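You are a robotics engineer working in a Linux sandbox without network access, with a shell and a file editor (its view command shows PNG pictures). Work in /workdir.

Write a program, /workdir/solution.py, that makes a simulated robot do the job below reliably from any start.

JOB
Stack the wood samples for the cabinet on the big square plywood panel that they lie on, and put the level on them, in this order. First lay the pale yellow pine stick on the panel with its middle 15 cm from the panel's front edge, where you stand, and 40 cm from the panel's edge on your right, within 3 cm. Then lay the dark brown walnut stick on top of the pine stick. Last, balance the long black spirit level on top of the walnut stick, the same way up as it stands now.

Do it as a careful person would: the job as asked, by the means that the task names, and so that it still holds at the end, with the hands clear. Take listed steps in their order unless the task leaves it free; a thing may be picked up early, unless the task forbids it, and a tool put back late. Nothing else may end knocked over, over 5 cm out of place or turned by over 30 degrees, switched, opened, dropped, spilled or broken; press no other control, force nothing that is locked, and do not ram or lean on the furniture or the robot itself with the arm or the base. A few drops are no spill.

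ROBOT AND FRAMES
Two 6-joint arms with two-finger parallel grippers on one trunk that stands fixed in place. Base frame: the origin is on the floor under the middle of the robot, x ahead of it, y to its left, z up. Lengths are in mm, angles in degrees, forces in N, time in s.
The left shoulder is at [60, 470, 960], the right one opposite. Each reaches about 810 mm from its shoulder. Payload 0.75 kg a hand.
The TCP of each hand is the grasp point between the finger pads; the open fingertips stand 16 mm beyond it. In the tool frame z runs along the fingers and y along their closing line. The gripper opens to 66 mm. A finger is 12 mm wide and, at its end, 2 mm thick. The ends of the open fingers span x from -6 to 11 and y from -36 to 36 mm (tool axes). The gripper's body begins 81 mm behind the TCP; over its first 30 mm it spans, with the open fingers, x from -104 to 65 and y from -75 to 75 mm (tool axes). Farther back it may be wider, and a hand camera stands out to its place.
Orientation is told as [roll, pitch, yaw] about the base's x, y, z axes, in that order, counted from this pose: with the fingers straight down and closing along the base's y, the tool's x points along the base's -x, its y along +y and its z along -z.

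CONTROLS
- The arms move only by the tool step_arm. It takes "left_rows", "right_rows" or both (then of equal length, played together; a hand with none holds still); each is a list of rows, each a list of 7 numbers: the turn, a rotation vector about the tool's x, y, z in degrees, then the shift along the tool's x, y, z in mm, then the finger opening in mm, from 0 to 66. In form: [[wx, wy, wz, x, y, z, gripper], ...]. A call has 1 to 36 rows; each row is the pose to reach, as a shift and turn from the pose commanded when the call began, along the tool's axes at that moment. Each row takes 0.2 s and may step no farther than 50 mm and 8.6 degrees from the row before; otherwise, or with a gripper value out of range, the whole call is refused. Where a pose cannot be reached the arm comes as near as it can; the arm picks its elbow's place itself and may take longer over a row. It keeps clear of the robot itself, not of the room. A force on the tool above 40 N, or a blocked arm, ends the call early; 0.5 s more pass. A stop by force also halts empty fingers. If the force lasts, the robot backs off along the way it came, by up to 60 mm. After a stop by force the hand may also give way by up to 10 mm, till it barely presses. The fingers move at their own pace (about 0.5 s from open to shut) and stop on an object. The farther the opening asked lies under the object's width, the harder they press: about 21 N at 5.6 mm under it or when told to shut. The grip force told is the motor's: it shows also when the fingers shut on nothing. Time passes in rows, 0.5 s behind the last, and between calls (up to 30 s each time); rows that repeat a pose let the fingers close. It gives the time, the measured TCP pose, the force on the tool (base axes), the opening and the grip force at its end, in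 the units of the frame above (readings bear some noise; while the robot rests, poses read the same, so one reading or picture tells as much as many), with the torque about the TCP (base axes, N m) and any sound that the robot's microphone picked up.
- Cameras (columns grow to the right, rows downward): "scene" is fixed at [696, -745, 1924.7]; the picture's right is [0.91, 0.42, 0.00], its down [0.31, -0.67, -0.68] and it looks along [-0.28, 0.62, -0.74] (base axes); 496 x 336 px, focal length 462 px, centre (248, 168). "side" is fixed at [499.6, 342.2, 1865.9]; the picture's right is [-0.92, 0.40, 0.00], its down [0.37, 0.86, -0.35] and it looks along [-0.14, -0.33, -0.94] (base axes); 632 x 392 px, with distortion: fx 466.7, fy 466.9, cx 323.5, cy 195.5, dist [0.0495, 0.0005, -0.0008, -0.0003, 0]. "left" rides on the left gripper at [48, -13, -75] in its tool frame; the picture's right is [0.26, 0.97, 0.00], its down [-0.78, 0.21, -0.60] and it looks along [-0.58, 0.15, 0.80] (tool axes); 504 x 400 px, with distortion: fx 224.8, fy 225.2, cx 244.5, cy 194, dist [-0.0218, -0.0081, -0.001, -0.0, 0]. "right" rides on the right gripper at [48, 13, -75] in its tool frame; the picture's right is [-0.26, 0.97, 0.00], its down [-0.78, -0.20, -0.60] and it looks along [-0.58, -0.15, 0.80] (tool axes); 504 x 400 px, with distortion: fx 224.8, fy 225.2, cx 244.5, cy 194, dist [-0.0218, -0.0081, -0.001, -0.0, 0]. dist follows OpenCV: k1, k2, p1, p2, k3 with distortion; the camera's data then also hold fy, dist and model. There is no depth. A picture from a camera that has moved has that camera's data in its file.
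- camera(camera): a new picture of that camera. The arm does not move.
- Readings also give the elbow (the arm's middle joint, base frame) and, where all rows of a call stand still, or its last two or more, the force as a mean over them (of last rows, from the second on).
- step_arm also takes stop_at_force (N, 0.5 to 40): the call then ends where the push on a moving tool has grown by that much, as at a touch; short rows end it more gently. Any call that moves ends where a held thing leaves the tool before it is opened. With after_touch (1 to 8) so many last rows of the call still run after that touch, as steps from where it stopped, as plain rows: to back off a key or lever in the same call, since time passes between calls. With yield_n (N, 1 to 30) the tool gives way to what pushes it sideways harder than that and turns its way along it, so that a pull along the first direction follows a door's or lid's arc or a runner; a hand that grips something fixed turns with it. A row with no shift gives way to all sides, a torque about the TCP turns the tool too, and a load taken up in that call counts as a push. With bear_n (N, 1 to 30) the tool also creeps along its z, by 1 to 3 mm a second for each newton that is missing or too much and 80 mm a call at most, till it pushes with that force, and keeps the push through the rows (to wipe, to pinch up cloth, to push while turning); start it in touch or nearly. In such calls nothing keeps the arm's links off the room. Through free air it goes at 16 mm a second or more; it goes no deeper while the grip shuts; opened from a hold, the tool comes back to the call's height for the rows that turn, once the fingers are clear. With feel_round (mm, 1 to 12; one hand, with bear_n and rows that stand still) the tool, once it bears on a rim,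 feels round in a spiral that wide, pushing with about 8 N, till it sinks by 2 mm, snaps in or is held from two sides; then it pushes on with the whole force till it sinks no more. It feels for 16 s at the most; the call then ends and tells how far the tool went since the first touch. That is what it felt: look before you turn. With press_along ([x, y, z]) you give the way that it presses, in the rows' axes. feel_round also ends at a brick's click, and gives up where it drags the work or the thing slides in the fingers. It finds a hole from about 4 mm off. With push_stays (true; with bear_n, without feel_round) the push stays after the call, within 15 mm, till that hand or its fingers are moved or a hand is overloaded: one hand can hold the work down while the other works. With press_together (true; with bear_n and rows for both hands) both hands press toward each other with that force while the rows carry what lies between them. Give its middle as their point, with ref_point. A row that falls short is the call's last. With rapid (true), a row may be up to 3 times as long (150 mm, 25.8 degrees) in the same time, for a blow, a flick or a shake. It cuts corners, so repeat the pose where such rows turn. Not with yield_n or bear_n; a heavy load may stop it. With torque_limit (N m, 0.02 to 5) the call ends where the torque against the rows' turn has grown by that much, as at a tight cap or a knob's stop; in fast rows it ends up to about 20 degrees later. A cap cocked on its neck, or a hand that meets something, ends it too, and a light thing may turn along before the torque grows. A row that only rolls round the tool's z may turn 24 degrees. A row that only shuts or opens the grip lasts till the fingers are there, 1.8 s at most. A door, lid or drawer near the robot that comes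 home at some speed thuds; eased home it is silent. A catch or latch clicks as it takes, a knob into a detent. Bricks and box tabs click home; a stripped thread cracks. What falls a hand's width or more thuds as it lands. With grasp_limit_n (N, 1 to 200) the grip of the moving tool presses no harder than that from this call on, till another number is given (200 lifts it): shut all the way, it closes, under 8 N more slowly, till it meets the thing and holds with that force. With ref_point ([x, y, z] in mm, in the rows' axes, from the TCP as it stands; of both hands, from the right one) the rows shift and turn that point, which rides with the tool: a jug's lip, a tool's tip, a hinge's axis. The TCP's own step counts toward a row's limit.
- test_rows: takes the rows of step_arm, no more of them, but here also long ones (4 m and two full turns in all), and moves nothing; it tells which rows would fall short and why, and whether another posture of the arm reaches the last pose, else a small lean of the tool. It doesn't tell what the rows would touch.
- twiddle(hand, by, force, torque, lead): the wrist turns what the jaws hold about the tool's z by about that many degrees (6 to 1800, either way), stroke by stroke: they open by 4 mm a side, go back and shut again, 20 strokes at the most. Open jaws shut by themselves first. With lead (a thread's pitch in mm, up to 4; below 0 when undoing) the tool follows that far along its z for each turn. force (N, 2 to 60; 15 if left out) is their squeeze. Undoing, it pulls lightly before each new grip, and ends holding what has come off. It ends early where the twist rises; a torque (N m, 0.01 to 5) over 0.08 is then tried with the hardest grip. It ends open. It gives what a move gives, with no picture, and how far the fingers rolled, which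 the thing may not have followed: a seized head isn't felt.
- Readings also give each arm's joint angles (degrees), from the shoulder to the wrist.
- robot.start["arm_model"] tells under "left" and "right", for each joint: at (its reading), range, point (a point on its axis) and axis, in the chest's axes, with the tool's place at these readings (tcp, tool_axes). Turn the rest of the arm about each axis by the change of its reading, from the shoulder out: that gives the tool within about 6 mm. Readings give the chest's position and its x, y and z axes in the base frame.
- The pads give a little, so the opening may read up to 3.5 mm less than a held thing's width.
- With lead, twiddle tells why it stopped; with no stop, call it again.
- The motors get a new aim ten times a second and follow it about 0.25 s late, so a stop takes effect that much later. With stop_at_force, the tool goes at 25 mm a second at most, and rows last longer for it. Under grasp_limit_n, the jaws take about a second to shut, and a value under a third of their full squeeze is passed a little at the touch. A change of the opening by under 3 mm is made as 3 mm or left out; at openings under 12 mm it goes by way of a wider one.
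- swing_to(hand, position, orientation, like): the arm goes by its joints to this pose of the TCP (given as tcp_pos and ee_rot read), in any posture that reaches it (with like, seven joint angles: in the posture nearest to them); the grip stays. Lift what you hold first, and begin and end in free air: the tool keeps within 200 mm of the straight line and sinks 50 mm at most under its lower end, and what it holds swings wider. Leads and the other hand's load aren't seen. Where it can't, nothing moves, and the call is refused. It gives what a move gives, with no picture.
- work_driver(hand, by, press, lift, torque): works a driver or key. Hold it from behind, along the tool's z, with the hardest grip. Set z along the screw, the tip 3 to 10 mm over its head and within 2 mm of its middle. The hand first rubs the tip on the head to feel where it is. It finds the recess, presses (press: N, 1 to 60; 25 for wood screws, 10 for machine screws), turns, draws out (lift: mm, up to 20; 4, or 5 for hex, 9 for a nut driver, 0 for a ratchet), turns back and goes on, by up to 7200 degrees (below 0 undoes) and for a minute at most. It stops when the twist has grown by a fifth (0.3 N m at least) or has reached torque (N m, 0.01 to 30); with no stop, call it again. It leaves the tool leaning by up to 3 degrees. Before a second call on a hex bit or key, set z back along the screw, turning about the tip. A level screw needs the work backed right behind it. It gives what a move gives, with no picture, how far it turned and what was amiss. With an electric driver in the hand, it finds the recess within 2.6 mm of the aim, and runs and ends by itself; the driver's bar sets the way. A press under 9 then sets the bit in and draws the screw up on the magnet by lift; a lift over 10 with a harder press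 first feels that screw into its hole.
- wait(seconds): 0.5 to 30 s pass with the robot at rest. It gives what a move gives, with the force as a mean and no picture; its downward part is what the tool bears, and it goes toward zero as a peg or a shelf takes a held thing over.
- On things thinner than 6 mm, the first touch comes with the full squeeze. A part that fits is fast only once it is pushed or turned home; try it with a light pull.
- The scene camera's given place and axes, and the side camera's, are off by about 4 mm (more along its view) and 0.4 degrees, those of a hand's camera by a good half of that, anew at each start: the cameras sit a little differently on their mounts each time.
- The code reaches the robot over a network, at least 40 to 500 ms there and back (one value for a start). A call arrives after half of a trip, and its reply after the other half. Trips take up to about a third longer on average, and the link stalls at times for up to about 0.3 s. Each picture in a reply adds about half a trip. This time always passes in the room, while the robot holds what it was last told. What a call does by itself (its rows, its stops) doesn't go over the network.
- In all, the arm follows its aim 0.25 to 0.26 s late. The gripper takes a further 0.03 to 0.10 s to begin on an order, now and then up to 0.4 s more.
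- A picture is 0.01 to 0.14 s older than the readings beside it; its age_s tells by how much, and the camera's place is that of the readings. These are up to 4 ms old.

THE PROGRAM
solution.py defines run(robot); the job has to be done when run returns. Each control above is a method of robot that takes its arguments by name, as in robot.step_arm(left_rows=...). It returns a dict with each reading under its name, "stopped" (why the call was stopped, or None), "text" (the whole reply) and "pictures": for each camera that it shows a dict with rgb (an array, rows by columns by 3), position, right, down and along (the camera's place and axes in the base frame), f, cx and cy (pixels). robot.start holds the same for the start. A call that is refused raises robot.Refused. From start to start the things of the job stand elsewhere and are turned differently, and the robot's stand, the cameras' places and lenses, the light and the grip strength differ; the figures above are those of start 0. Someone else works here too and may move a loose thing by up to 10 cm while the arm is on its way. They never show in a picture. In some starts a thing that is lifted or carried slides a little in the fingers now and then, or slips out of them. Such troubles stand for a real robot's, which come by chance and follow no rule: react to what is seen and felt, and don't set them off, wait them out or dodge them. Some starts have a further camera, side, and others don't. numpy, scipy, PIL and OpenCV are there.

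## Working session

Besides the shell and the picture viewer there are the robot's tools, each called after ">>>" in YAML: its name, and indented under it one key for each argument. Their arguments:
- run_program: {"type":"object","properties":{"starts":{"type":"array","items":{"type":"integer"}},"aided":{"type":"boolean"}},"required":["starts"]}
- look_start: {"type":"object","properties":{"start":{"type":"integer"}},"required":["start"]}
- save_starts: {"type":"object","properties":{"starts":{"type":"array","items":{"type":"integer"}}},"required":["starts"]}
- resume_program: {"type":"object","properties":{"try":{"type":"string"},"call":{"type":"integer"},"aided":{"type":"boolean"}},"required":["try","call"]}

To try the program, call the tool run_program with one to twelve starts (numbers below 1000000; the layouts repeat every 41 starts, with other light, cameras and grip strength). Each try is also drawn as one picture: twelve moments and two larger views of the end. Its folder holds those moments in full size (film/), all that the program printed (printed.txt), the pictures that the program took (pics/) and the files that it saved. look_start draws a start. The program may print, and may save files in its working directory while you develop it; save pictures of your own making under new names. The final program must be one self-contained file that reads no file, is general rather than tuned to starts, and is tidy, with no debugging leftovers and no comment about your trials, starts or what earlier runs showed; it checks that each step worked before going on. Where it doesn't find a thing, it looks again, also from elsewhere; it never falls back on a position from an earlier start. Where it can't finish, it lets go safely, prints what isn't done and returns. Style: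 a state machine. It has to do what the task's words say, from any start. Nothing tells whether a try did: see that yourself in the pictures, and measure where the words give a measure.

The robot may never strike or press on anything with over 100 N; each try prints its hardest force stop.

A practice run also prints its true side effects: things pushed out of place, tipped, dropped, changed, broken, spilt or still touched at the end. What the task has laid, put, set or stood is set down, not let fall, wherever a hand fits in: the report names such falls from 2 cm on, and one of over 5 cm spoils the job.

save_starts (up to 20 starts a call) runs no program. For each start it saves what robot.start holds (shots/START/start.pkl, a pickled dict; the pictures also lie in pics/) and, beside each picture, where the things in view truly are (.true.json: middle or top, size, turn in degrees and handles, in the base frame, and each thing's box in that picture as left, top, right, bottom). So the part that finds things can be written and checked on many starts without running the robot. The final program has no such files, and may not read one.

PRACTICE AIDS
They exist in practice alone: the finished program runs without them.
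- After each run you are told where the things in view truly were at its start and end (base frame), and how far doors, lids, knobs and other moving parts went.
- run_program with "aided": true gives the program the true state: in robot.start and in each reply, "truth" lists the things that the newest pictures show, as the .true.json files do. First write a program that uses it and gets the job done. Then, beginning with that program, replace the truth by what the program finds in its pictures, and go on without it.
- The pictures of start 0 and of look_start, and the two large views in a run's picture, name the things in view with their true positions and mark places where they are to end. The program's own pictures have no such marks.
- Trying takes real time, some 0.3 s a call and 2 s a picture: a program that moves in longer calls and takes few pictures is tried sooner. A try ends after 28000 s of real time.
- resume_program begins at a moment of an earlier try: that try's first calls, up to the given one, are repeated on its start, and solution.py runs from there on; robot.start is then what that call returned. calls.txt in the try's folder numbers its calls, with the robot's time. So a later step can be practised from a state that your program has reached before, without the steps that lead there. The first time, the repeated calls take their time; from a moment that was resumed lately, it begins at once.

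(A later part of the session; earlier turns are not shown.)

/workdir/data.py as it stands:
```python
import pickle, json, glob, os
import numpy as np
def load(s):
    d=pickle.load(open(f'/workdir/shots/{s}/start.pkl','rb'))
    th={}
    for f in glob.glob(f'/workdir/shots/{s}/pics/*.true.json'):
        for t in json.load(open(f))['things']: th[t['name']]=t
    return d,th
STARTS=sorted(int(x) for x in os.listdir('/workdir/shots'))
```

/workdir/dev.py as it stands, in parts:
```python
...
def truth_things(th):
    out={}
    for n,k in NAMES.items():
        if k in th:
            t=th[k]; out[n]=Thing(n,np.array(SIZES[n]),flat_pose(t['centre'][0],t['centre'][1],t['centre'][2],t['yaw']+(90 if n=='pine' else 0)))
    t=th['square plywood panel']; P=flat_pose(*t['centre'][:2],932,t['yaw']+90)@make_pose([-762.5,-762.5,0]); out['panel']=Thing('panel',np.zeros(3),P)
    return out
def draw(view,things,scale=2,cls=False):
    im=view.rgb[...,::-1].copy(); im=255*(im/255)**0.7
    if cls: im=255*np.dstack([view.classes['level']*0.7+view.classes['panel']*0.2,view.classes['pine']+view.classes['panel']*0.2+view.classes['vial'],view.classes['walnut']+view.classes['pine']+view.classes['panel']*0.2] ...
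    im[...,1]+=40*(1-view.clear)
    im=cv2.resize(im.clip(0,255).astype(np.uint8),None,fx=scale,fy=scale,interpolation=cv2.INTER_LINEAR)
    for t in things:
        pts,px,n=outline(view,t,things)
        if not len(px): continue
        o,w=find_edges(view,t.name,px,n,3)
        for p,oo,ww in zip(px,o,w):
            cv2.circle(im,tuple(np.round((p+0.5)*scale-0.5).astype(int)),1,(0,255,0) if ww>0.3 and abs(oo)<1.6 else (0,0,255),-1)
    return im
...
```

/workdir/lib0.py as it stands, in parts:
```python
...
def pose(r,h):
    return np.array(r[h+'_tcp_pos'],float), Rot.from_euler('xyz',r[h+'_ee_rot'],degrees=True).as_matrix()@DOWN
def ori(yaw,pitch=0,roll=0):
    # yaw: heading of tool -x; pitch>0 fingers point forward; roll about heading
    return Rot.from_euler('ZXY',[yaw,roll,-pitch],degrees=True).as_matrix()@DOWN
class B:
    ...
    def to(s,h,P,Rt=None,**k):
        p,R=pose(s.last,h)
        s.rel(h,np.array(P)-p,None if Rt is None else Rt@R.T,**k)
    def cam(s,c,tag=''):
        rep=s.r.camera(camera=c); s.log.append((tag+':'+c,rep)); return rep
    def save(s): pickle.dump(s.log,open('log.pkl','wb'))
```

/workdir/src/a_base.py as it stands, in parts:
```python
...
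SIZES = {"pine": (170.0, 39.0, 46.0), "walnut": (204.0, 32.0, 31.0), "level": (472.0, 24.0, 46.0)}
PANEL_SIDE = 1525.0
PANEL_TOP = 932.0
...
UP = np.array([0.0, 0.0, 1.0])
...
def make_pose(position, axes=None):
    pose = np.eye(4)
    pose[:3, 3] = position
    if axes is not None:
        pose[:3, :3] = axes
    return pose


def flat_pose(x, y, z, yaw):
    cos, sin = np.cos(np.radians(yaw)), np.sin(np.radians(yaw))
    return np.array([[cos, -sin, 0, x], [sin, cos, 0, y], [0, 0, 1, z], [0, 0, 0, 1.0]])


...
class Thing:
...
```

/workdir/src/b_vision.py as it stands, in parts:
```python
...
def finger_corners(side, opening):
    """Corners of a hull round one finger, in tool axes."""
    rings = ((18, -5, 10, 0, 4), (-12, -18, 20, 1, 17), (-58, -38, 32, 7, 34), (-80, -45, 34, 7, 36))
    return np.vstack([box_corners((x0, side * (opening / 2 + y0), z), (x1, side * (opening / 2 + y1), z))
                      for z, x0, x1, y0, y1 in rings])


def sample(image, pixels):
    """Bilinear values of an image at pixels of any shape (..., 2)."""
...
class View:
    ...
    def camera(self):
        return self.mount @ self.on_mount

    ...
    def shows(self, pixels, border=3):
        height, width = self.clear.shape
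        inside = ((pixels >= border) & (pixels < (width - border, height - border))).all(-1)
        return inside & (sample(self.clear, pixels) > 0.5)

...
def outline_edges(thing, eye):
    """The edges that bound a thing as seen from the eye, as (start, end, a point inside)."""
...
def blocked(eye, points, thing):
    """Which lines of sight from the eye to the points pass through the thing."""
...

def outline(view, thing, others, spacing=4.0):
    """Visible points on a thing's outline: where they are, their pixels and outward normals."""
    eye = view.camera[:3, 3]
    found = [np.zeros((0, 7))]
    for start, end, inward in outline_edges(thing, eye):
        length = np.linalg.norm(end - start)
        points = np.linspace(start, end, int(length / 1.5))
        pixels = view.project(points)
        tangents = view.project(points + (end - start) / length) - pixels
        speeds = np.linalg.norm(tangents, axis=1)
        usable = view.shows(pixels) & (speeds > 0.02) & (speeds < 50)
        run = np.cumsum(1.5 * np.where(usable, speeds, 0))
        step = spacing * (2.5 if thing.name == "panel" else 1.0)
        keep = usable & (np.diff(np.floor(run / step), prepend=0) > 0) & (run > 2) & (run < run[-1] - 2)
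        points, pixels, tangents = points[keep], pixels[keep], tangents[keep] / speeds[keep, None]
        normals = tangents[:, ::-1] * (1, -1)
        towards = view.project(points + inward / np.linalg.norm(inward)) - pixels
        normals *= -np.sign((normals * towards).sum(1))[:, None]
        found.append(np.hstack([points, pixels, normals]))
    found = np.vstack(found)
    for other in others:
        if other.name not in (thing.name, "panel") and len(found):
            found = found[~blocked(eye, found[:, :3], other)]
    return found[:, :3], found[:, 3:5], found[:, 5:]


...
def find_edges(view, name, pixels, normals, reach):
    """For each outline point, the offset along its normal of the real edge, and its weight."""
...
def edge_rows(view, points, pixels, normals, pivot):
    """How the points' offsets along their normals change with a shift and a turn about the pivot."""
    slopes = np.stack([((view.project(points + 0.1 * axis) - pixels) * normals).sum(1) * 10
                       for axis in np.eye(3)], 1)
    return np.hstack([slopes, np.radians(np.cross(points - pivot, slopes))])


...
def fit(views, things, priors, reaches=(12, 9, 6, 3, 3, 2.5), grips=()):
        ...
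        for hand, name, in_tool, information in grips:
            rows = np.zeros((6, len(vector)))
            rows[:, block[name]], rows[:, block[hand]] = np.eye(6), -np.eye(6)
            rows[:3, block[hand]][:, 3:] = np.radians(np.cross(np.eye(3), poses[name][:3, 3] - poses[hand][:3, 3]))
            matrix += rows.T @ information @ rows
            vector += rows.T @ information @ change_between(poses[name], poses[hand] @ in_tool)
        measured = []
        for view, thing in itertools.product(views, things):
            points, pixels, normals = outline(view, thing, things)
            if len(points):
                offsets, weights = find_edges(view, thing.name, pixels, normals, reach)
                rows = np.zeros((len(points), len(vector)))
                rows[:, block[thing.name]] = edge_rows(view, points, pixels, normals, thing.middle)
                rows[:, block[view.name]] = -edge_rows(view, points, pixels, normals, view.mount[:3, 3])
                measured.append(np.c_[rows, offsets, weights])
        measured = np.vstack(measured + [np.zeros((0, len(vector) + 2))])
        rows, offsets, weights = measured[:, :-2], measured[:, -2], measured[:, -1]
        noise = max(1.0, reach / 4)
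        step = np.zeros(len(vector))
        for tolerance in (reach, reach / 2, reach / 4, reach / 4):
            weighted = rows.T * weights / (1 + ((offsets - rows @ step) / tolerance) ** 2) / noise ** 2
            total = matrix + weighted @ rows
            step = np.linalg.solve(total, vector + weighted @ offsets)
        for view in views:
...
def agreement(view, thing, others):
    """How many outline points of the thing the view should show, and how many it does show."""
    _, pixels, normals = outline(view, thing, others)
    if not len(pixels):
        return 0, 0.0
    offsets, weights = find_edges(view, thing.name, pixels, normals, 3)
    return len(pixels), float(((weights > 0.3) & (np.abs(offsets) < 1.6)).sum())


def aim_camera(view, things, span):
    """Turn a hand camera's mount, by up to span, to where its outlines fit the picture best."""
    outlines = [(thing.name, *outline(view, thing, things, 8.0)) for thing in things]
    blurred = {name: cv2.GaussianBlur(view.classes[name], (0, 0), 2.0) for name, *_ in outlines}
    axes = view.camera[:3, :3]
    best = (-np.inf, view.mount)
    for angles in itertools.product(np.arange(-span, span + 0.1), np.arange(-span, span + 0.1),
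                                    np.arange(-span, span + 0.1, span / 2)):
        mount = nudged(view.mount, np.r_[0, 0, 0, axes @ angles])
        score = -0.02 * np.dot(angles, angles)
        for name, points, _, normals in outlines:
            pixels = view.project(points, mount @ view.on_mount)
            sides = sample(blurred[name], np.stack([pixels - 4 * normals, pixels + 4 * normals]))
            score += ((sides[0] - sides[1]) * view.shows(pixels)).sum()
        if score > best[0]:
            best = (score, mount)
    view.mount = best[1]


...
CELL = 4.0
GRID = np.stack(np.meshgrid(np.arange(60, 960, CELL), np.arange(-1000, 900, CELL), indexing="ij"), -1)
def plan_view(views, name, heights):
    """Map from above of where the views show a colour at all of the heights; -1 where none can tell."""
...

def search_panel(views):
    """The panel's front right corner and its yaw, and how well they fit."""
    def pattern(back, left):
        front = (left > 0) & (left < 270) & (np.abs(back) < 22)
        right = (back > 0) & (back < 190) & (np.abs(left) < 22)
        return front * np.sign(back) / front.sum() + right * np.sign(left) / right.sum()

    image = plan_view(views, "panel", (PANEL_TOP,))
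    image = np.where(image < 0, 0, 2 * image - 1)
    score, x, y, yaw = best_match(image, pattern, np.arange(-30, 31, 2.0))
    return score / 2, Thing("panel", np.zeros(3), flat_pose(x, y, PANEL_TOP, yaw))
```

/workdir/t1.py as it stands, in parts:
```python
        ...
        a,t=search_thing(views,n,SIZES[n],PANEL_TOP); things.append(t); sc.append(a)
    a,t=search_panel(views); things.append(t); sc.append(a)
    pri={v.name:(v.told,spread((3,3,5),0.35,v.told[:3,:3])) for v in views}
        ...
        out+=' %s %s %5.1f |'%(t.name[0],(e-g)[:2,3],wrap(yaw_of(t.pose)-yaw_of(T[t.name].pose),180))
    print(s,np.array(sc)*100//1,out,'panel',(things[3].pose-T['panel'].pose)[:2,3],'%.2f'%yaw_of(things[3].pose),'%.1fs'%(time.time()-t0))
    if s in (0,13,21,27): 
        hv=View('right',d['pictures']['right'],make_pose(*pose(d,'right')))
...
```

View /workdir/v/a.png

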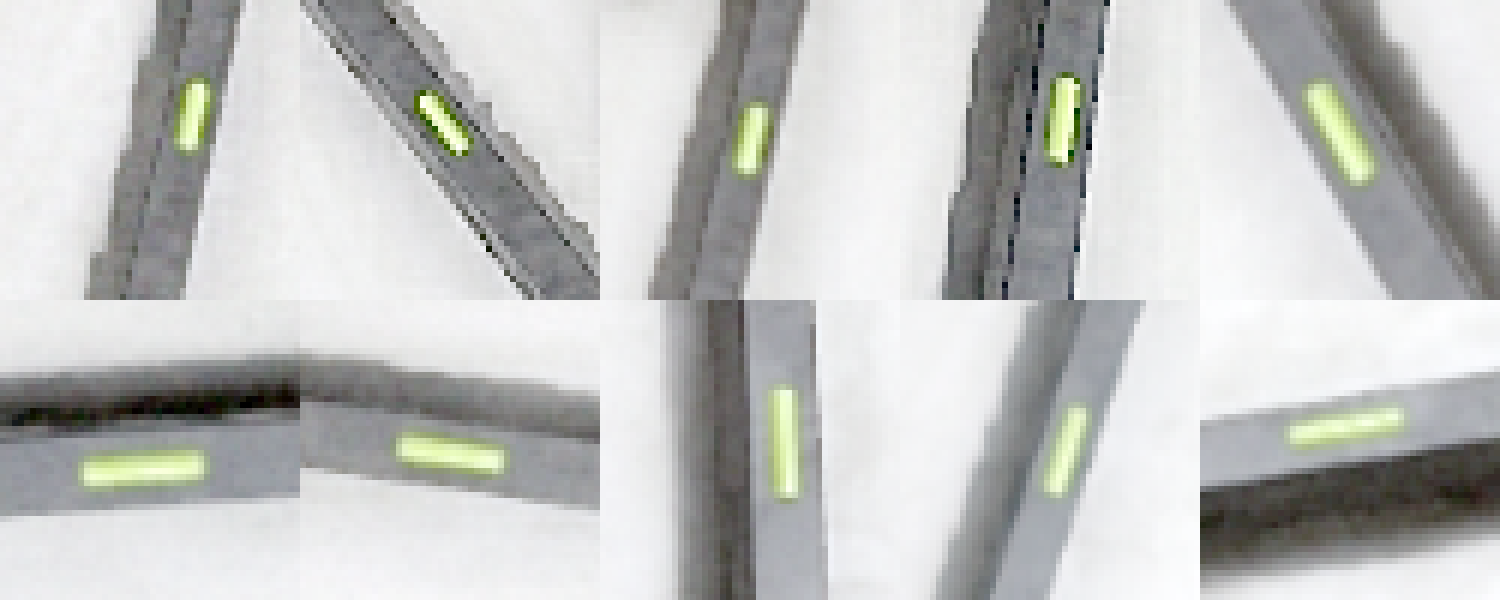

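```bash
cd /workdir; python3 - <<'E'
import re
p='src/b_vision.py'; s=open(p).read()
s=s.replace('''    rings = ((18, -5, 10, 0, 4), (-12, -18, 20, 1, 17), (-58, -38, 32, 7, 34), (-80, -45, 34, 7, 36))
''','''    rings = ((17, -3, 8, 0, 3), (-55, -36, 22, 7, 32), (-80, -42, 26, 7, 34))
''')
# outline: weights
s=s.replace('''def outline(view, thing, others, spacing=4.0):
    """Visible points on a thing's outline: where they are, their pixels and outward normals."""
    eye = view.camera[:3, 3]
    found = [np.zeros((0, 7))]
    for start, end, inward in outline_edges(thing, eye):''','''def parts(thing):
    """The boxes that a thing shows, each in one colour class."""
    if thing.name != "level":
        return [thing]
    return [thing, Thing("vial", np.array(VIAL_SIZE), thing.pose @ make_pose(UP * (thing.size[2] / 2 - 1)))]


def outline(view, thing, others, spacing=4.0):
    """Visible points on a part's outline: where they are, their pixels, outward normals and worth."""
    eye = view.camera[:3, 3]
    found = [np.zeros((0, 8))]
    if thing.name == "vial" and (eye - thing.middle) @ thing.pose[:3, 2] < 0:
        return np.split(found[0], [3, 5, 7], 1)
    for start, end, inward in outline_edges(thing, eye):''')
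s=s.replace('''        found.append(np.hstack([points, pixels, normals]))
    found = np.vstack(found)
    for other in others:
        if other.name not in (thing.name, "panel") and len(found):
            found = found[~blocked(eye, found[:, :3], other)]
    return found[:, :3], found[:, 3:5], found[:, 5:]
''','''        # The level's shadow, which falls toward the robot, is as dark as the level itself.
        shaded = thing.name == "level" and inward[0] > 0.25 * np.linalg.norm(inward[:2])
        worth = 3.0 if thing.name == "vial" else 0.1 if shaded else 1.0
        found.append(np.c_[points, pixels, normals, np.full(len(points), worth)])
    found = np.vstack(found)
    for other in others:
        if other.name not in ("level" if thing.name == "vial" else thing.name, "panel") and len(found):
            found = found[~blocked(eye, found[:, :3], other)]
    return np.split(found, [3, 5, 7], 1)
''')
s=s.replace('''            points, pixels, normals = outline(view, thing, things)
            if len(points):
                offsets, weights = find_edges(view, thing.name, pixels, normals, reach)
                rows = np.zeros((len(points), len(vector)))
                rows[:, block[thing.name]] = edge_rows(view, points, pixels, normals, thing.middle)
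                rows[:, block[view.name]] = -edge_rows(view, points, pixels, normals, view.mount[:3, 3])
                measured.append(np.c_[rows, offsets, weights])
''','''            for part in parts(thing):
                points, pixels, normals, worth = outline(view, part, things)
                if len(points):
                    offsets, weights = find_edges(view, part.name, pixels, normals, reach)
                    rows = np.zeros((len(points), len(vector)))
                    rows[:, block[thing.name]] = edge_rows(view, points, pixels, normals, thing.middle)
                    rows[:, block[view.name]] = -edge_rows(view, points, pixels, normals, view.mount[:3, 3])
                    measured.append(np.c_[rows, offsets, weights * worth[:, 0]])
''')
s=s.replace('''    _, pixels, normals = outline(view, thing, others)
    if not len(pixels):
        return 0, 0.0
    offsets, weights = find_edges(view, thing.name, pixels, normals, 3)
    return len(pixels), float(((weights > 0.3) & (np.abs(offsets) < 1.6)).sum())
''','''    counts = np.zeros(2)
    for part in parts(thing):
        _, pixels, normals, worth = outline(view, part, others)
        if len(pixels):
            offsets, weights = find_edges(view, part.name, pixels, normals, 3)
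            counts += worth.sum(), worth[(weights > 0.3) & (np.abs(offsets) < 1.6)].sum()
    return counts
''')
s=s.replace('''    outlines = [(thing.name, *outline(view, thing, things, 8.0)) for thing in things]
''','''    outlines = [(part.name, *outline(view, part, things, 8.0)) for thing in things for part in parts(thing)]
''')
s=s.replace('''        for name, points, _, normals in outlines:''','''        for name, points, _, normals, worth in outlines:''')
s=s.replace('''((sides[0] - sides[1]) * view.shows(pixels)).sum()''','''((sides[0] - sides[1]) * view.shows(pixels)) @ worth[:, 0]''')
i=s.index('def search_panel')
s=s[:i]+'''def search_panel(views):
    """The panel, with its origin at its front right corner and its x running back from the robot."""
    image = plan_view(views, "panel", (PANEL_TOP,))
    image = np.pad(np.where(image < 0, 0, 2 * image - 1), 1)
    best = (-np.inf,)
    for yaw in np.arange(-30, 30.1, 1.0):
        turned = GRID @ flat_pose(0, 0, 0, yaw)[:2, :2].T
        bare = sample(image, ((turned - GRID[0, 0]) / CELL + 1)[..., ::-1])
        rise = np.convolve(bare.sum(1), np.repeat([1, -1], 6), "same")
        row = int(rise[:100].argmax())
        if rise[row] > best[0]:
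            best = (rise[row], yaw, row, bare[row + 2:row + 35].mean(0))
    _, yaw, row, strip = best
    sums = np.r_[0, np.cumsum(strip)]
    columns = np.arange(len(strip))
    cover = sums[np.minimum(columns + int(PANEL_SIDE / CELL), len(strip))] - sums[columns]
    column = int((cover + 1e-4 * columns).argmax())
    corner = make_pose((*(GRID[row, column] - CELL / 2), 0))
    return Thing("panel", np.zeros(3), flat_pose(0, 0, PANEL_TOP, yaw) @ corner)
'''
open(p,'w').write(s)
p='src/a_base.py'; s=open(p).read()
s=s.replace('PANEL_SIDE =','VIAL_SIZE = (44.0, 9.0, 2.0)\nPANEL_SIDE =',1); open(p,'w').write(s)
s=open('dev.py').read()
s=s.replace('''    for t in things:
        pts,px,n=outline(view,t,things)''','''    for t in [p for t in things for p in parts(t)]:
        pts,px,n,_=outline(view,t,things)''').replace("t['yaw']+90)@make_pose","0.573)@make_pose")
open('dev.py','w').write(s)
s=open('t1.py').read()
s=s.replace('a,t=search_panel(views); things.append(t); sc.append(a)','t=search_panel(views); things.append(t)').replace("if s in (0,13,21,27)","if s in (0,27)")
s=s.replace("'%.1fs'%(time.time()-t0))","[int(100*a[1]/a[0]) for a in (sum(agreement(v,t,things) for v in views) for t in things)])")
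open('t1.py','w').write(s)
E
python3 t1.py scene
```

```text
0 [ 91.  95. 113.]  p [1.7 6.4]  -0.2 | w [0.8 3.7]   0.0 | l [3.  3.1]  -0.3 | panel [3.6 7.2] 0.23 [100, 100, 93, 95]
   hand [ 1.4 14.1  5.1  1.5 -2.  -2. ]
1 [ 93.  96. 118.]  p [-0.7  2.6]   0.1 | w [-0.5  1.3]  -0.2 | l [-0.3  1.5]   0.6 | panel [ 0.5 -7.5] 0.72 [94, 100, 92, 81]
2 [ 90.  91. 118.]  p [1.2 4.6]  -0.3 | w [1.2 2.4]   0.3 | l [1.2 3.5]  -0.5 | panel [-18.6  -5.5] 0.08 [100, 100, 100, 97]
3 [ 92.  95. 122.]  p [0.6 1.2]  -0.2 | w [0.4 1.2]   0.0 | l [1.4 2.5]   0.1 | panel [1.2 5.4] 0.54 [97, 100, 93, 95]
4 [ 91.  97. 123.]  p [0.2 3.3]   0.2 | w [0.4 1.3]  -0.2 | l [0.8 0.8]   0.4 | panel [-3.8  3.2] 0.69 [100, 100, 96, 100]
5 [ 90.  99. 119.]  p [-0.4 -0.1]  -0.3 | w [-0.5  1.1]   0.3 | l [-0.2  0.7]   0.0 | panel [-4.6 -4.6] 0.57 [100, 97, 93, 88]
6 [ 92.  97. 110.]  p [0.7 5.7]  -0.2 | w [1.  1.8]  -0.0 | l [3.8 5. ]  -0.1 | panel [-3.7 -0.7] 0.46 [100, 100, 90, 95]
7 [ 96.  97. 105.]  p [ 0.3 14.2]   0.4 | w [1.9 9. ]   1.0 | l [ 3.3 12.9]   0.5 | panel [ 10.8 -29.4] 0.87 [100, 100, 94, 90]
8 [ 89.  91. 123.]  p [0.8 3.5]  -0.0 | w [-0.1  2. ]   0.0 | l [1.6 2.7]  -0.3 | panel [-10.2   5.6] 0.75 [96, 100, 100, 95]
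9 [ 97.  99. 128.]  p [0.3 4.6]  -0.4 | w [1.  3.4]   0.5 | l [0.7 4.5]  -0.9 | panel [-6.9 -2. ] -0.05 [97, 100, 93, 100]
10 [ 95.  99. 111.]  p [1.3 7.4]   0.1 | w [-0.   1.6]   0.4 | l [2.8 2.6]   0.2 | panel [-2.9 -1.2] 0.55 [96, 98, 89, 100]
11 [ 95.  97. 109.]  p [0.3 6.5]  -0.2 | w [1.  4.8]   0.2 | l [1.9 4.2]   0.6 | panel [-7.7 -6.6] 0.84 [100, 100, 93, 96]
12 [ 93.  98. 127.]  p [0.1 0.4]  -0.6 | w [1.  0.4]   0.3 | l [-0.2  0.9]  -0.1 | panel [-0.6 -4.2] 0.35 [100, 100, 99, 95]
13 [ 93.  95. 103.]  p [0.8 3.7]   0.3 | w [1.1 2.4]  -0.1 | l [2.1 3.2]   0.1 | panel [ -5.2 -12.1] 0.61 [100, 100, 84, 100]
14 [ 94.  94. 111.]  p [-0.2  2.3]   0.8 | w [0.1 2.1]  -0.0 | l [0.7 2.9]   0.3 | panel [ 3.  -6.8] 1.06 [100, 69, 93, 76]
15 [ 95.  93. 117.]  p [ 1.9 11.9]  -0.3 | w [2.4 5.8]   0.4 | l [1.7 3.9]   0.2 | panel [ -3.7 -18.6] 0.31 [100, 96, 90, 89]
16 [ 89.  92. 114.]  p [ -0.2 -79.9]  -0.1 | w [ -0.  -79.8]   0.4 | l [  0.  -80.5]  -0.2 | panel [ 2.2 77.2] 0.52 [100, 100, 98, 78]
17 [ 88.  96. 123.]  p [0.4 3. ]  -0.2 | w [1.8 1.7]   0.4 | l [1.8 0.7]  -0.0 | panel [-4.1 -1.3] 0.42 [100, 100, 100, 77]
18 [ 92.  94. 126.]  p [2.9 3.3]  -0.3 | w [1.3 2. ]  -0.3 | l [1.6 1.3]  -0.7 | panel [-18.3   4. ] 0.19 [100, 100, 100, 95]
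19 [ 98.  96. 125.]  p [0.6 5.5]  -0.3 | w [1.3 1.3]  -0.6 | l [1.8 2.9]   0.2 | panel [ 0.7 -0.4] 0.43 [100, 100, 100, 88]
20 [ 91.  97. 119.]  p [ 2.6 10.4]   0.1 | w [1.4 5.5]   0.2 | l [3.7 3.3]   0.3 | panel [-7.9  2.3] 0.80 [100, 100, 90, 100]
21 [86. 71. 94.]  p [-0.1  6.4]   0.1 | w [ 9.5 51.3]  -0.3 | l [0.2 6.2]  -0.1 | panel [-3.4 -8.9] 0.58 [100, 75, 84, 82]
22 [ 94.  95. 122.]  p [0.9 6.1]  -0.3 | w [1.2 2.8]   0.1 | l [3.5 1.6]  -0.0 | panel [-3.9  3.6] 0.77 [100, 100, 100, 95]
23 [ 94.  97. 125.]  p [-0.3  2.1]  -0.4 | w [-0.5  1.5]  -0.0 | l [-0.8  0.7]  -0.7 | panel [-1.1  2.8] 0.23 [100, 100, 100, 96]
24 [ 91.  93. 118.]  p [0.  0.9]  -0.1 | w [ 0.6 -0.1]  -0.1 | l [ 3.  -1.8]  -0.4 | panel [10.3 -5.8] 0.82 [100, 100, 99, 73]
25 [ 93.  95. 126.]  p [-0.5  2.5]  -0.5 | w [-0.4  1.9]   0.1 | l [-0.1  2.3]  -0.7 | panel [-2.9 -1.9] 0.05 [96, 100, 92, 96]
26 [ 85.  96. 125.]  p [-0.2 -2.6]  -0.1 | w [-0.9 -0.9]   0.3 | l [-3.2 -2. ]   0.0 | panel [ 6.4 -0.8] 1.03 [95, 100, 100, 97]
27 [ 92.  95. 107.]  p [  0.1 -57.4]   0.1 | w [  0.3 -58.5]   0.3 | l [  1.  -59.2]  -0.4 | panel [-2.  59.5] 0.75 [92, 95, 94, 88]
   hand [-1.3  3.3  3.2  0.1 -0.5  1.2]
28 [ 92.  94. 124.]  p [-0.3  3.7]   0.1 | w [1.  2.8]  -0.1 | l [1.5 2.2]  -0.2 | panel [ -3.1 -12. ] 0.62 [100, 100, 100, 100]
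29 [ 91.  93. 105.]  p [4.  3.8]   0.1 | w [2.9 0.7]   0.7 | l [5.7 1.9]  -0.2 | panel [-4.3  5.3] 1.03 [88, 100, 89, 93]
```

View /workdir/v/a.png

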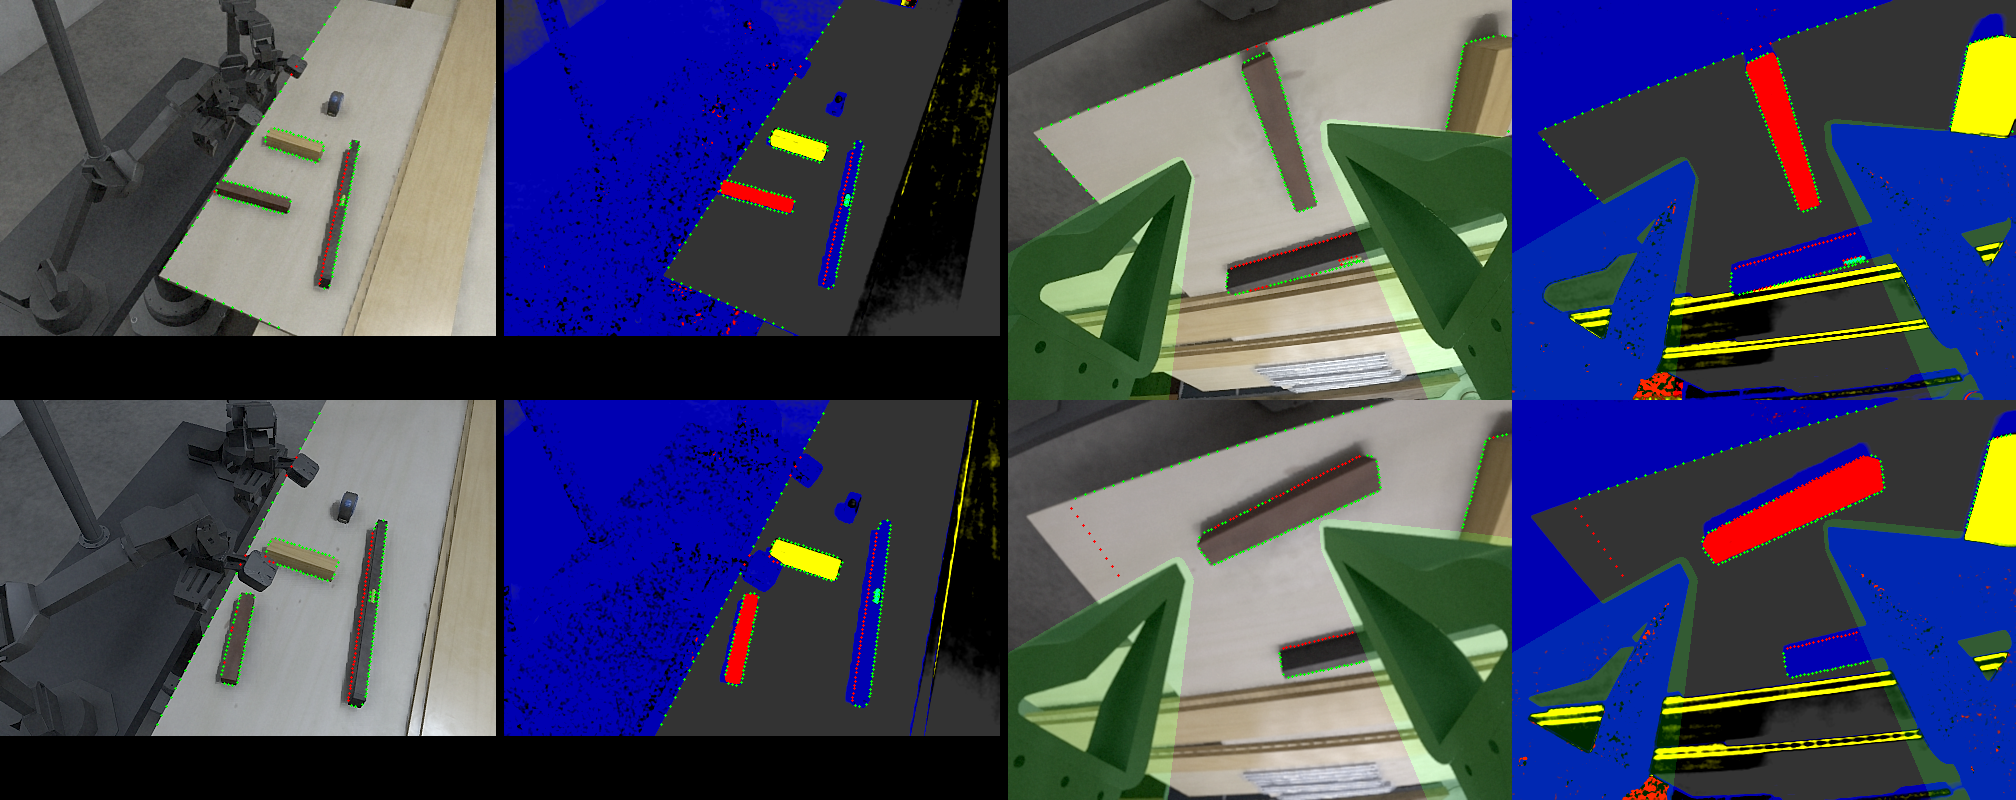

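```bash
cd /workdir; cat lib0.py > solution.py; cat >> solution.py <<'E'
def run(robot):
    b=B(robot)
    T={t['name']:t for t in robot.start['truth']}
    try:
        b.to('left',[250,450,1150],ori(0),tag='park')
        b.to('right',[250,-420,1150],ori(0),tag='park')
        for c in ('scene','side','left','right'): b.cam(c,'survey')
        h='right'
        for P,o in (([300,-250,1120],(0,0)),([300,-250,1120],(40,0)),([300,-250,1120],(80,0)),([300,-250,1120],(40,25)),([300,-250,1120],(0,-15)),
                    ([330,-100,1080],(0,0)),([330,-100,1080],(45,20)),([400,-50,1080],(45,30)),([400,-50,1050],(45,30)),([400,-50,1080],(45,30)),([420,-150,1060],(80,30)),([450,-300,1080],(80,20)),([450,-300,1080],(30,20)),([450,-300,1080],(-20,10)),([300,-250,1120],(0,0))):
            for i in range(2): b.to(h,P,ori(*o),tag='p',v=40,w=8)
            b.cam(h,'p')
    finally: b.save()
E
```

```text
(no output)
```

>>> run_program:
  starts: [0,9,22]
  aided: true

```text
start 0: the program ran to its end; ended at 63 s after 51 calls; force stops 0; side effects: none; picture: runs/004_start0/film.png
truly, at the start (base frame, mm): pine offcut middle [397.0, 200.0, 955.0], turned -90.0 degrees; square plywood panel middle [1014.0, 439.0, 926.0], turned -89.0 degrees; walnut offcut middle [367.0, -26.0, 947.0], turned -175.0 degrees; spirit level middle [594.0, 38.0, 955.0], turned -82.0 degrees; tape measure middle [450.0, 430.0, 965.0], turned -90.0 degrees
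truly, at the end (base frame, mm): pine offcut middle [397.0, 200.0, 955.0], turned -90.0 degrees; square plywood panel middle [1014.0, 439.0, 926.0], turned -89.0 degrees; walnut offcut middle [367.0, -26.0, 947.0], turned -175.0 degrees; spirit level middle [594.0, 38.0, 955.0], turned -82.0 degrees; tape measure middle [450.0, 430.0, 965.0], turned -90.0 degrees
, 0.0, 69.9, -3.8, 65.3, 8.2] None []
p (1.3s) t 38.4 [401.4, -49.3, 1081.8] [0.0, -30.4, 45.0] F [-10.5, -14.0, -7.2] T [-0.25, 0.35, -0.04] w 66.1 0.0 q [52.3, 16.5, 0.0, 69.1, -4.1, 64.3, 8.1] None []
p (1.5s) t 40.1 [403.0, -47.0, 1056.5] [-0.1, -30.8, 45.3] F [1.2, 2.7, 6.8] T [-0.23, 0.32, 0.0] w 66.1 0.0 q [52.3, 16.7, 0.0, 73.7, -4.3, 59.2, 8.2] None []
p (1.3s) t 41.2 [401.3, -50.4, 1044.4] [-0.3, -29.6, 44.8] F [3.8, 5.1, 6.5] T [-0.34, 0.3, 0.02] w 66.1 0.0 q [52.3, 16.7, 0.0, 75.6, -4.7, 58.4, 8.9] None []
p (1.5s) t 42.8 [398.4, -51.3, 1063.2] [0.1, -28.7, 45.0] F [-4.8, -5.0, -8.2] T [0.21, -0.26, -0.01] w 66.1 0.1 q [52.3, 16.7, 0.0, 71.7, -3.8, 63.2, 8.1] None []
p (1.5s) t 44.0 [400.5, -49.3, 1082.3] [0.2, -29.8, 44.9] F [-3.1, -4.3, -6.3] T [0.17, -0.12, -0.05] w 66.1 0.0 q [52.3, 16.8, 0.0, 68.3, -3.8, 65.3, 7.9] None []
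p (2.4s) t 46.5 [425.0, -147.2, 1059.5] [-0.1, -30.6, 79.9] F [14.9, 10.2, 3.1] T [0.07, -0.31, -0.16] w 66.1 0.1 q [32.7, 10.4, 0.0, 82.0, 23.7, 67.5, -52.5] None []
p (1.7s) t 47.6 [421.2, -151.0, 1060.0] [0.3, -30.0, 80.2] F [14.8, 9.4, 2.5] T [0.28, -0.29, -0.14] w 66.1 0.0 q [32.6, 9.8, 0.0, 82.6, 23.6, 68.4, -52.8] None []
p (2.2s) t 49.9 [446.8, -301.0, 1077.5] [0.8, -20.5, 79.6] F [1.1, 0.0, -7.9] T [0.19, -0.26, -0.13] w 66.1 0.0 q [14.8, 5.9, 0.0, 81.7, 18.9, 84.5, -65.6] None []
p (1.3s) t 51.0 [449.2, -303.6, 1082.7] [-0.1, -20.1, 80.0] F [-2.3, -2.2, -8.1] T [0.19, -0.28, -0.07] w 66.1 0.1 q [14.7, 5.9, 0.0, 80.6, 18.1, 84.9, -65.5] None []
p (2.7s) t 53.8 [451.2, -297.0, 1081.3] [-0.5, -20.1, 30.6] F [15.7, 5.6, 6.3] T [-0.08, 0.45, 0.05] w 66.1 0.1 q [22.9, 0.0, 0.0, 88.3, 2.2, 71.7, -8.1] None []
p (1.8s) t 54.9 [449.7, -298.7, 1079.4] [-0.1, -19.9, 30.0] F [15.0, 7.4, 6.8] T [-0.23, 0.38, -0.01] w 66.1 0.1 q [22.6, -0.3, 0.0, 89.0, 2.5, 71.6, -7.7] None []
p (2.9s) t 57.8 [446.6, -303.3, 1089.2] [1.2, -11.0, -20.1] F [-13.2, -7.2, -10.6] T [0.19, -0.27, 0.09] w 66.1 0.0 q [26.7, 6.5, 0.0, 77.0, -7.1, 88.1, 46.3] None []
p (1.5s) t 59.0 [449.2, -301.4, 1080.8] [-0.2, -10.1, -20.4] F [-14.2, -8.0, -9.2] T [0.09, -0.39, 0.08] w 66.1 0.0 q [26.9, 8.2, 0.0, 76.3, -7.5, 88.8, 47.0] None []
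p (2.4s) t 61.5 [306.4, -246.0, 1116.9] [-0.7, 0.1, -0.6] F [10.3, 8.7, 7.0] T [0.19, -0.38, -0.01] w 66.1 0.2 q [42.5, -3.8, 0.0, 83.5, -0.4, 100.8, 43.0] None []
p (1.2s) t 62.6 [300.1, -248.9, 1118.4] [-0.3, 0.3, 0.2] F [10.2, 8.9, 7.3] T [0.01, -0.18, -0.05] w 66.1 0.1 q [42.6, -5.1, 0.0, 84.7, 0.0, 100.8, 42.4] None []

start 9: the program ran to its end; ended at 43 s after 51 calls; force stops 0; side effects: none; picture: runs/004_start9/film.png
truly, at the start (base frame, mm): pine offcut middle [365.0, 150.0, 955.0], turned -90.0 degrees; square plywood panel middle [1014.0, 339.0, 926.0], turned -89.0 degrees; walnut offcut middle [389.0, -164.0, 947.0], turned -37.0 degrees; spirit level middle [540.0, -2.0, 955.0], turned 90.0 degrees; tape measure middle [450.0, 330.0, 965.0], turned -90.0 degrees
truly, at the end (base frame, mm): pine offcut middle [365.0, 150.0, 955.0], turned -90.0 degrees; square plywood panel middle [1014.0, 339.0, 926.0], turned -89.0 degrees; walnut offcut middle [389.0, -164.0, 947.0], turned -37.0 degrees; spirit level middle [540.0, -2.0, 955.0], turned 90.0 degrees; tape measure middle [450.0, 330.0, 965.0], turned -90.0 degrees
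0.0, 70.0, -3.7, 65.2, 7.8] None []
p (1.0s) t 26.7 [400.6, -49.5, 1080.9] [0.3, -30.1, 45.1] F [-11.7, -12.9, -6.9] T [-0.36, 0.34, -0.04] w 66.0 0.2 q [52.2, 16.4, 0.0, 69.2, -3.6, 64.4, 7.7] None []
p (1.1s) t 27.6 [404.4, -48.2, 1055.5] [0.0, -30.9, 44.7] F [2.2, 2.5, 7.3] T [-0.22, 0.29, -0.01] w 66.0 0.1 q [52.2, 16.6, 0.0, 74.1, -4.4, 58.8, 8.6] None []
p (1.2s) t 28.3 [401.3, -49.9, 1046.5] [-0.2, -29.9, 45.1] F [1.2, 2.3, 4.0] T [-0.02, -0.11, -0.01] w 66.0 0.0 q [52.3, 16.6, 0.0, 75.5, -4.5, 58.4, 8.6] None []
p (1.2s) t 29.1 [399.1, -52.0, 1069.6] [-0.2, -29.0, 45.1] F [-6.7, -9.4, -7.9] T [0.19, -0.3, 0.01] w 66.0 0.0 q [52.3, 16.6, 0.0, 70.8, -4.1, 63.9, 8.1] None []
p (1.0s) t 29.9 [400.0, -49.3, 1078.2] [0.1, -29.9, 44.9] F [-5.4, -8.9, -10.1] T [0.36, -0.16, 0.07] w 66.0 0.1 q [52.4, 16.6, 0.0, 69.5, -4.0, 64.4, 8.2] None []
p (2.0s) t 31.5 [423.3, -146.2, 1058.3] [0.3, -30.2, 79.8] F [15.0, 11.0, 2.7] T [0.09, -0.37, -0.18] w 66.0 0.1 q [33.0, 10.5, 0.0, 81.9, 23.5, 67.9, -52.1] None []
p (1.0s) t 32.2 [421.1, -150.0, 1059.6] [0.3, -30.0, 80.1] F [14.8, 10.5, 2.8] T [0.32, -0.28, -0.19] w 66.0 0.1 q [32.7, 9.9, 0.0, 82.5, 23.5, 68.3, -52.5] None []
p (1.8s) t 33.7 [443.6, -298.1, 1076.2] [1.2, -20.5, 79.2] F [-0.2, -0.4, -8.2] T [0.23, -0.25, -0.17] w 66.0 0.1 q [15.3, 5.6, 0.0, 82.4, 19.0, 84.1, -64.8] None []
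p (1.2s) t 34.5 [449.5, -302.5, 1085.9] [-1.0, -20.1, 80.4] F [-7.7, -1.9, -8.5] T [0.22, -0.37, -0.15] w 66.0 0.2 q [15.0, 5.6, 0.0, 80.4, 17.8, 84.7, -65.5] None []
p (2.4s) t 36.5 [453.6, -300.5, 1078.0] [0.1, -19.7, 30.4] F [15.1, 5.2, 6.7] T [-0.07, 0.47, 0.04] w 66.0 0.0 q [21.9, 0.5, 0.0, 88.3, 3.1, 71.8, -9.0] None []
p (1.5s) t 37.3 [450.8, -300.4, 1080.1] [-0.1, -19.9, 29.9] F [15.4, 5.4, 6.9] T [-0.01, 0.32, 0.08] w 66.0 0.0 q [22.3, -0.2, 0.0, 88.7, 2.6, 71.8, -8.0] None []
p (2.6s) t 39.3 [445.9, -301.7, 1087.9] [0.9, -11.0, -20.0] F [-13.9, -8.0, -9.6] T [0.26, -0.27, 0.09] w 66.0 0.0 q [27.1, 6.6, 0.0, 77.1, -7.4, 88.1, 46.7] None []
p (1.0s) t 40.1 [450.1, -299.2, 1079.9] [0.0, -10.0, -20.0] F [-14.9, -6.2, -8.9] T [0.03, -0.25, -0.04] w 66.0 0.0 q [27.1, 8.4, 0.0, 76.2, -7.3, 88.6, 46.8] None []
p (2.2s) t 41.7 [305.4, -245.3, 1115.6] [-0.9, -0.1, -0.7] F [10.6, 9.1, 6.1] T [0.19, -0.38, -0.04] w 66.0 0.1 q [42.9, -3.8, 0.0, 83.8, -0.7, 100.6, 43.4] None []
p (1.5s) t 42.4 [298.4, -248.1, 1120.1] [0.1, 0.1, 0.5] F [10.1, 9.9, 6.8] T [0.22, -0.39, -0.07] w 66.0 0.1 q [42.9, -5.4, 0.0, 84.7, 0.2, 100.8, 42.4] None []

start 22: the program ran to its end; ended at 43 s after 51 calls; force stops 0; side effects: none; picture: runs/004_start22/film.png
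truly, at the start (base frame, mm): pine offcut middle [351.0, 169.0, 955.0], turned -90.0 degrees; square plywood panel middle [1014.0, 389.0, 926.0], turned -89.0 degrees; walnut offcut middle [394.0, -75.0, 947.0], turned -35.0 degrees; spirit level middle [591.0, 79.0, 955.0], turned -76.0 degrees; tape measure middle [450.0, 380.0, 965.0], turned -90.0 degrees
truly, at the end (base frame, mm): pine offcut middle [351.0, 169.0, 955.0], turned -90.0 degrees; square plywood panel middle [1014.0, 389.0, 926.0], turned -89.0 degrees; walnut offcut middle [394.0, -75.0, 947.0], turned -35.0 degrees; spirit level middle [591.0, 79.0, 955.0], turned -76.0 degrees; tape measure middle [450.0, 380.0, 965.0], turned -90.0 degrees
 14.4, 0.0, 70.0, -3.8, 64.9, 8.1] None []
p (1.4s) t 27.4 [401.3, -49.2, 1081.6] [0.1, -30.6, 45.0] F [-10.9, -14.4, -8.2] T [0.13, -0.15, 0.01] w 65.9 0.1 q [52.3, 16.4, 0.0, 69.3, -4.1, 64.0, 8.1] None []
p (1.2s) t 28.2 [401.5, -48.1, 1055.3] [0.2, -30.4, 45.1] F [0.8, 1.9, 5.8] T [-0.19, 0.17, 0.02] w 65.9 0.0 q [52.3, 16.5, 0.0, 74.1, -4.0, 59.2, 8.1] None []
p (1.5s) t 29.0 [400.7, -50.0, 1048.3] [0.1, -29.8, 44.9] F [1.1, 2.6, 5.6] T [-0.23, 0.26, -0.01] w 65.9 0.1 q [52.3, 16.5, 0.0, 75.2, -4.1, 58.8, 8.5] None []
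p (1.1s) t 29.8 [400.8, -51.8, 1070.8] [-0.4, -29.5, 44.6] F [-7.2, -11.2, -7.1] T [0.18, -0.07, 0.06] w 65.9 0.1 q [52.4, 16.6, 0.0, 70.7, -4.6, 63.7, 8.8] None []
p (1.1s) t 30.6 [399.7, -50.2, 1079.4] [-0.1, -29.7, 45.2] F [-7.3, -10.0, -5.8] T [-0.19, 0.04, -0.03] w 65.9 0.1 q [52.4, 16.6, 0.0, 69.1, -4.0, 64.9, 8.0] None []
p (2.0s) t 32.2 [423.5, -144.7, 1054.4] [0.6, -29.8, 79.5] F [11.5, 8.5, 2.1] T [0.02, -0.24, -0.11] w 65.9 0.1 q [33.2, 11.0, 0.0, 81.9, 23.3, 67.7, -51.8] None []
p (1.0s) t 33.0 [419.7, -149.7, 1058.1] [0.6, -29.9, 79.8] F [14.4, 11.5, 2.4] T [0.22, -0.17, -0.15] w 65.9 0.1 q [32.8, 9.8, 0.0, 82.9, 23.6, 68.1, -52.3] None []
p (1.7s) t 34.4 [447.1, -300.9, 1077.8] [0.7, -20.5, 79.7] F [1.4, 0.9, -7.6] T [0.21, -0.21, -0.11] w 65.9 0.1 q [14.8, 5.9, 0.0, 81.6, 18.9, 84.4, -65.6] None []
p (1.4s) t 35.2 [449.8, -303.8, 1083.1] [-0.3, -20.3, 80.2] F [-2.1, -1.5, -7.0] T [0.13, 0.1, 0.02] w 65.9 0.0 q [14.6, 5.9, 0.0, 80.6, 18.4, 84.8, -65.9] None []
p (2.7s) t 37.2 [452.6, -299.0, 1080.8] [-0.4, -20.3, 30.4] F [14.5, 6.3, 6.9] T [-0.08, 0.31, 0.01] w 65.9 0.1 q [22.4, 0.0, 0.0, 88.4, 2.5, 71.5, -8.4] None []
p (1.0s) t 38.0 [451.7, -299.3, 1080.4] [-0.2, -20.0, 30.0] F [15.4, 6.2, 4.2] T [0.0, -0.32, 0.03] w 65.9 0.1 q [22.5, -0.1, 0.0, 88.5, 2.4, 71.7, -7.8] None []
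p (2.4s) t 40.0 [444.4, -302.7, 1088.5] [0.9, -10.8, -19.9] F [-13.1, -8.5, -8.9] T [0.19, -0.16, 0.06] w 65.9 0.1 q [26.9, 6.4, 0.0, 77.3, -7.2, 88.3, 46.4] None []
p (1.4s) t 40.7 [449.8, -300.0, 1080.3] [-0.2, -10.0, -20.3] F [-13.5, -6.6, -8.5] T [0.16, -0.17, 0.07] w 65.9 0.0 q [27.1, 8.4, 0.0, 76.0, -7.4, 88.9, 47.0] None []
p (2.1s) t 42.4 [306.6, -245.9, 1114.8] [-0.6, 0.0, -0.3] F [11.5, 9.6, 5.5] T [0.13, -0.29, 0.0] w 65.9 0.0 q [42.5, -3.8, 0.0, 84.0, -0.4, 100.3, 42.7] None []
p (1.0s) t 43.1 [299.3, -249.1, 1120.2] [-0.1, 0.2, 0.0] F [10.2, 10.5, 7.2] T [0.05, -0.18, -0.06] w 65.9 0.1 q [42.7, -5.3, 0.0, 84.6, 0.1, 101.0, 42.6] None []
```

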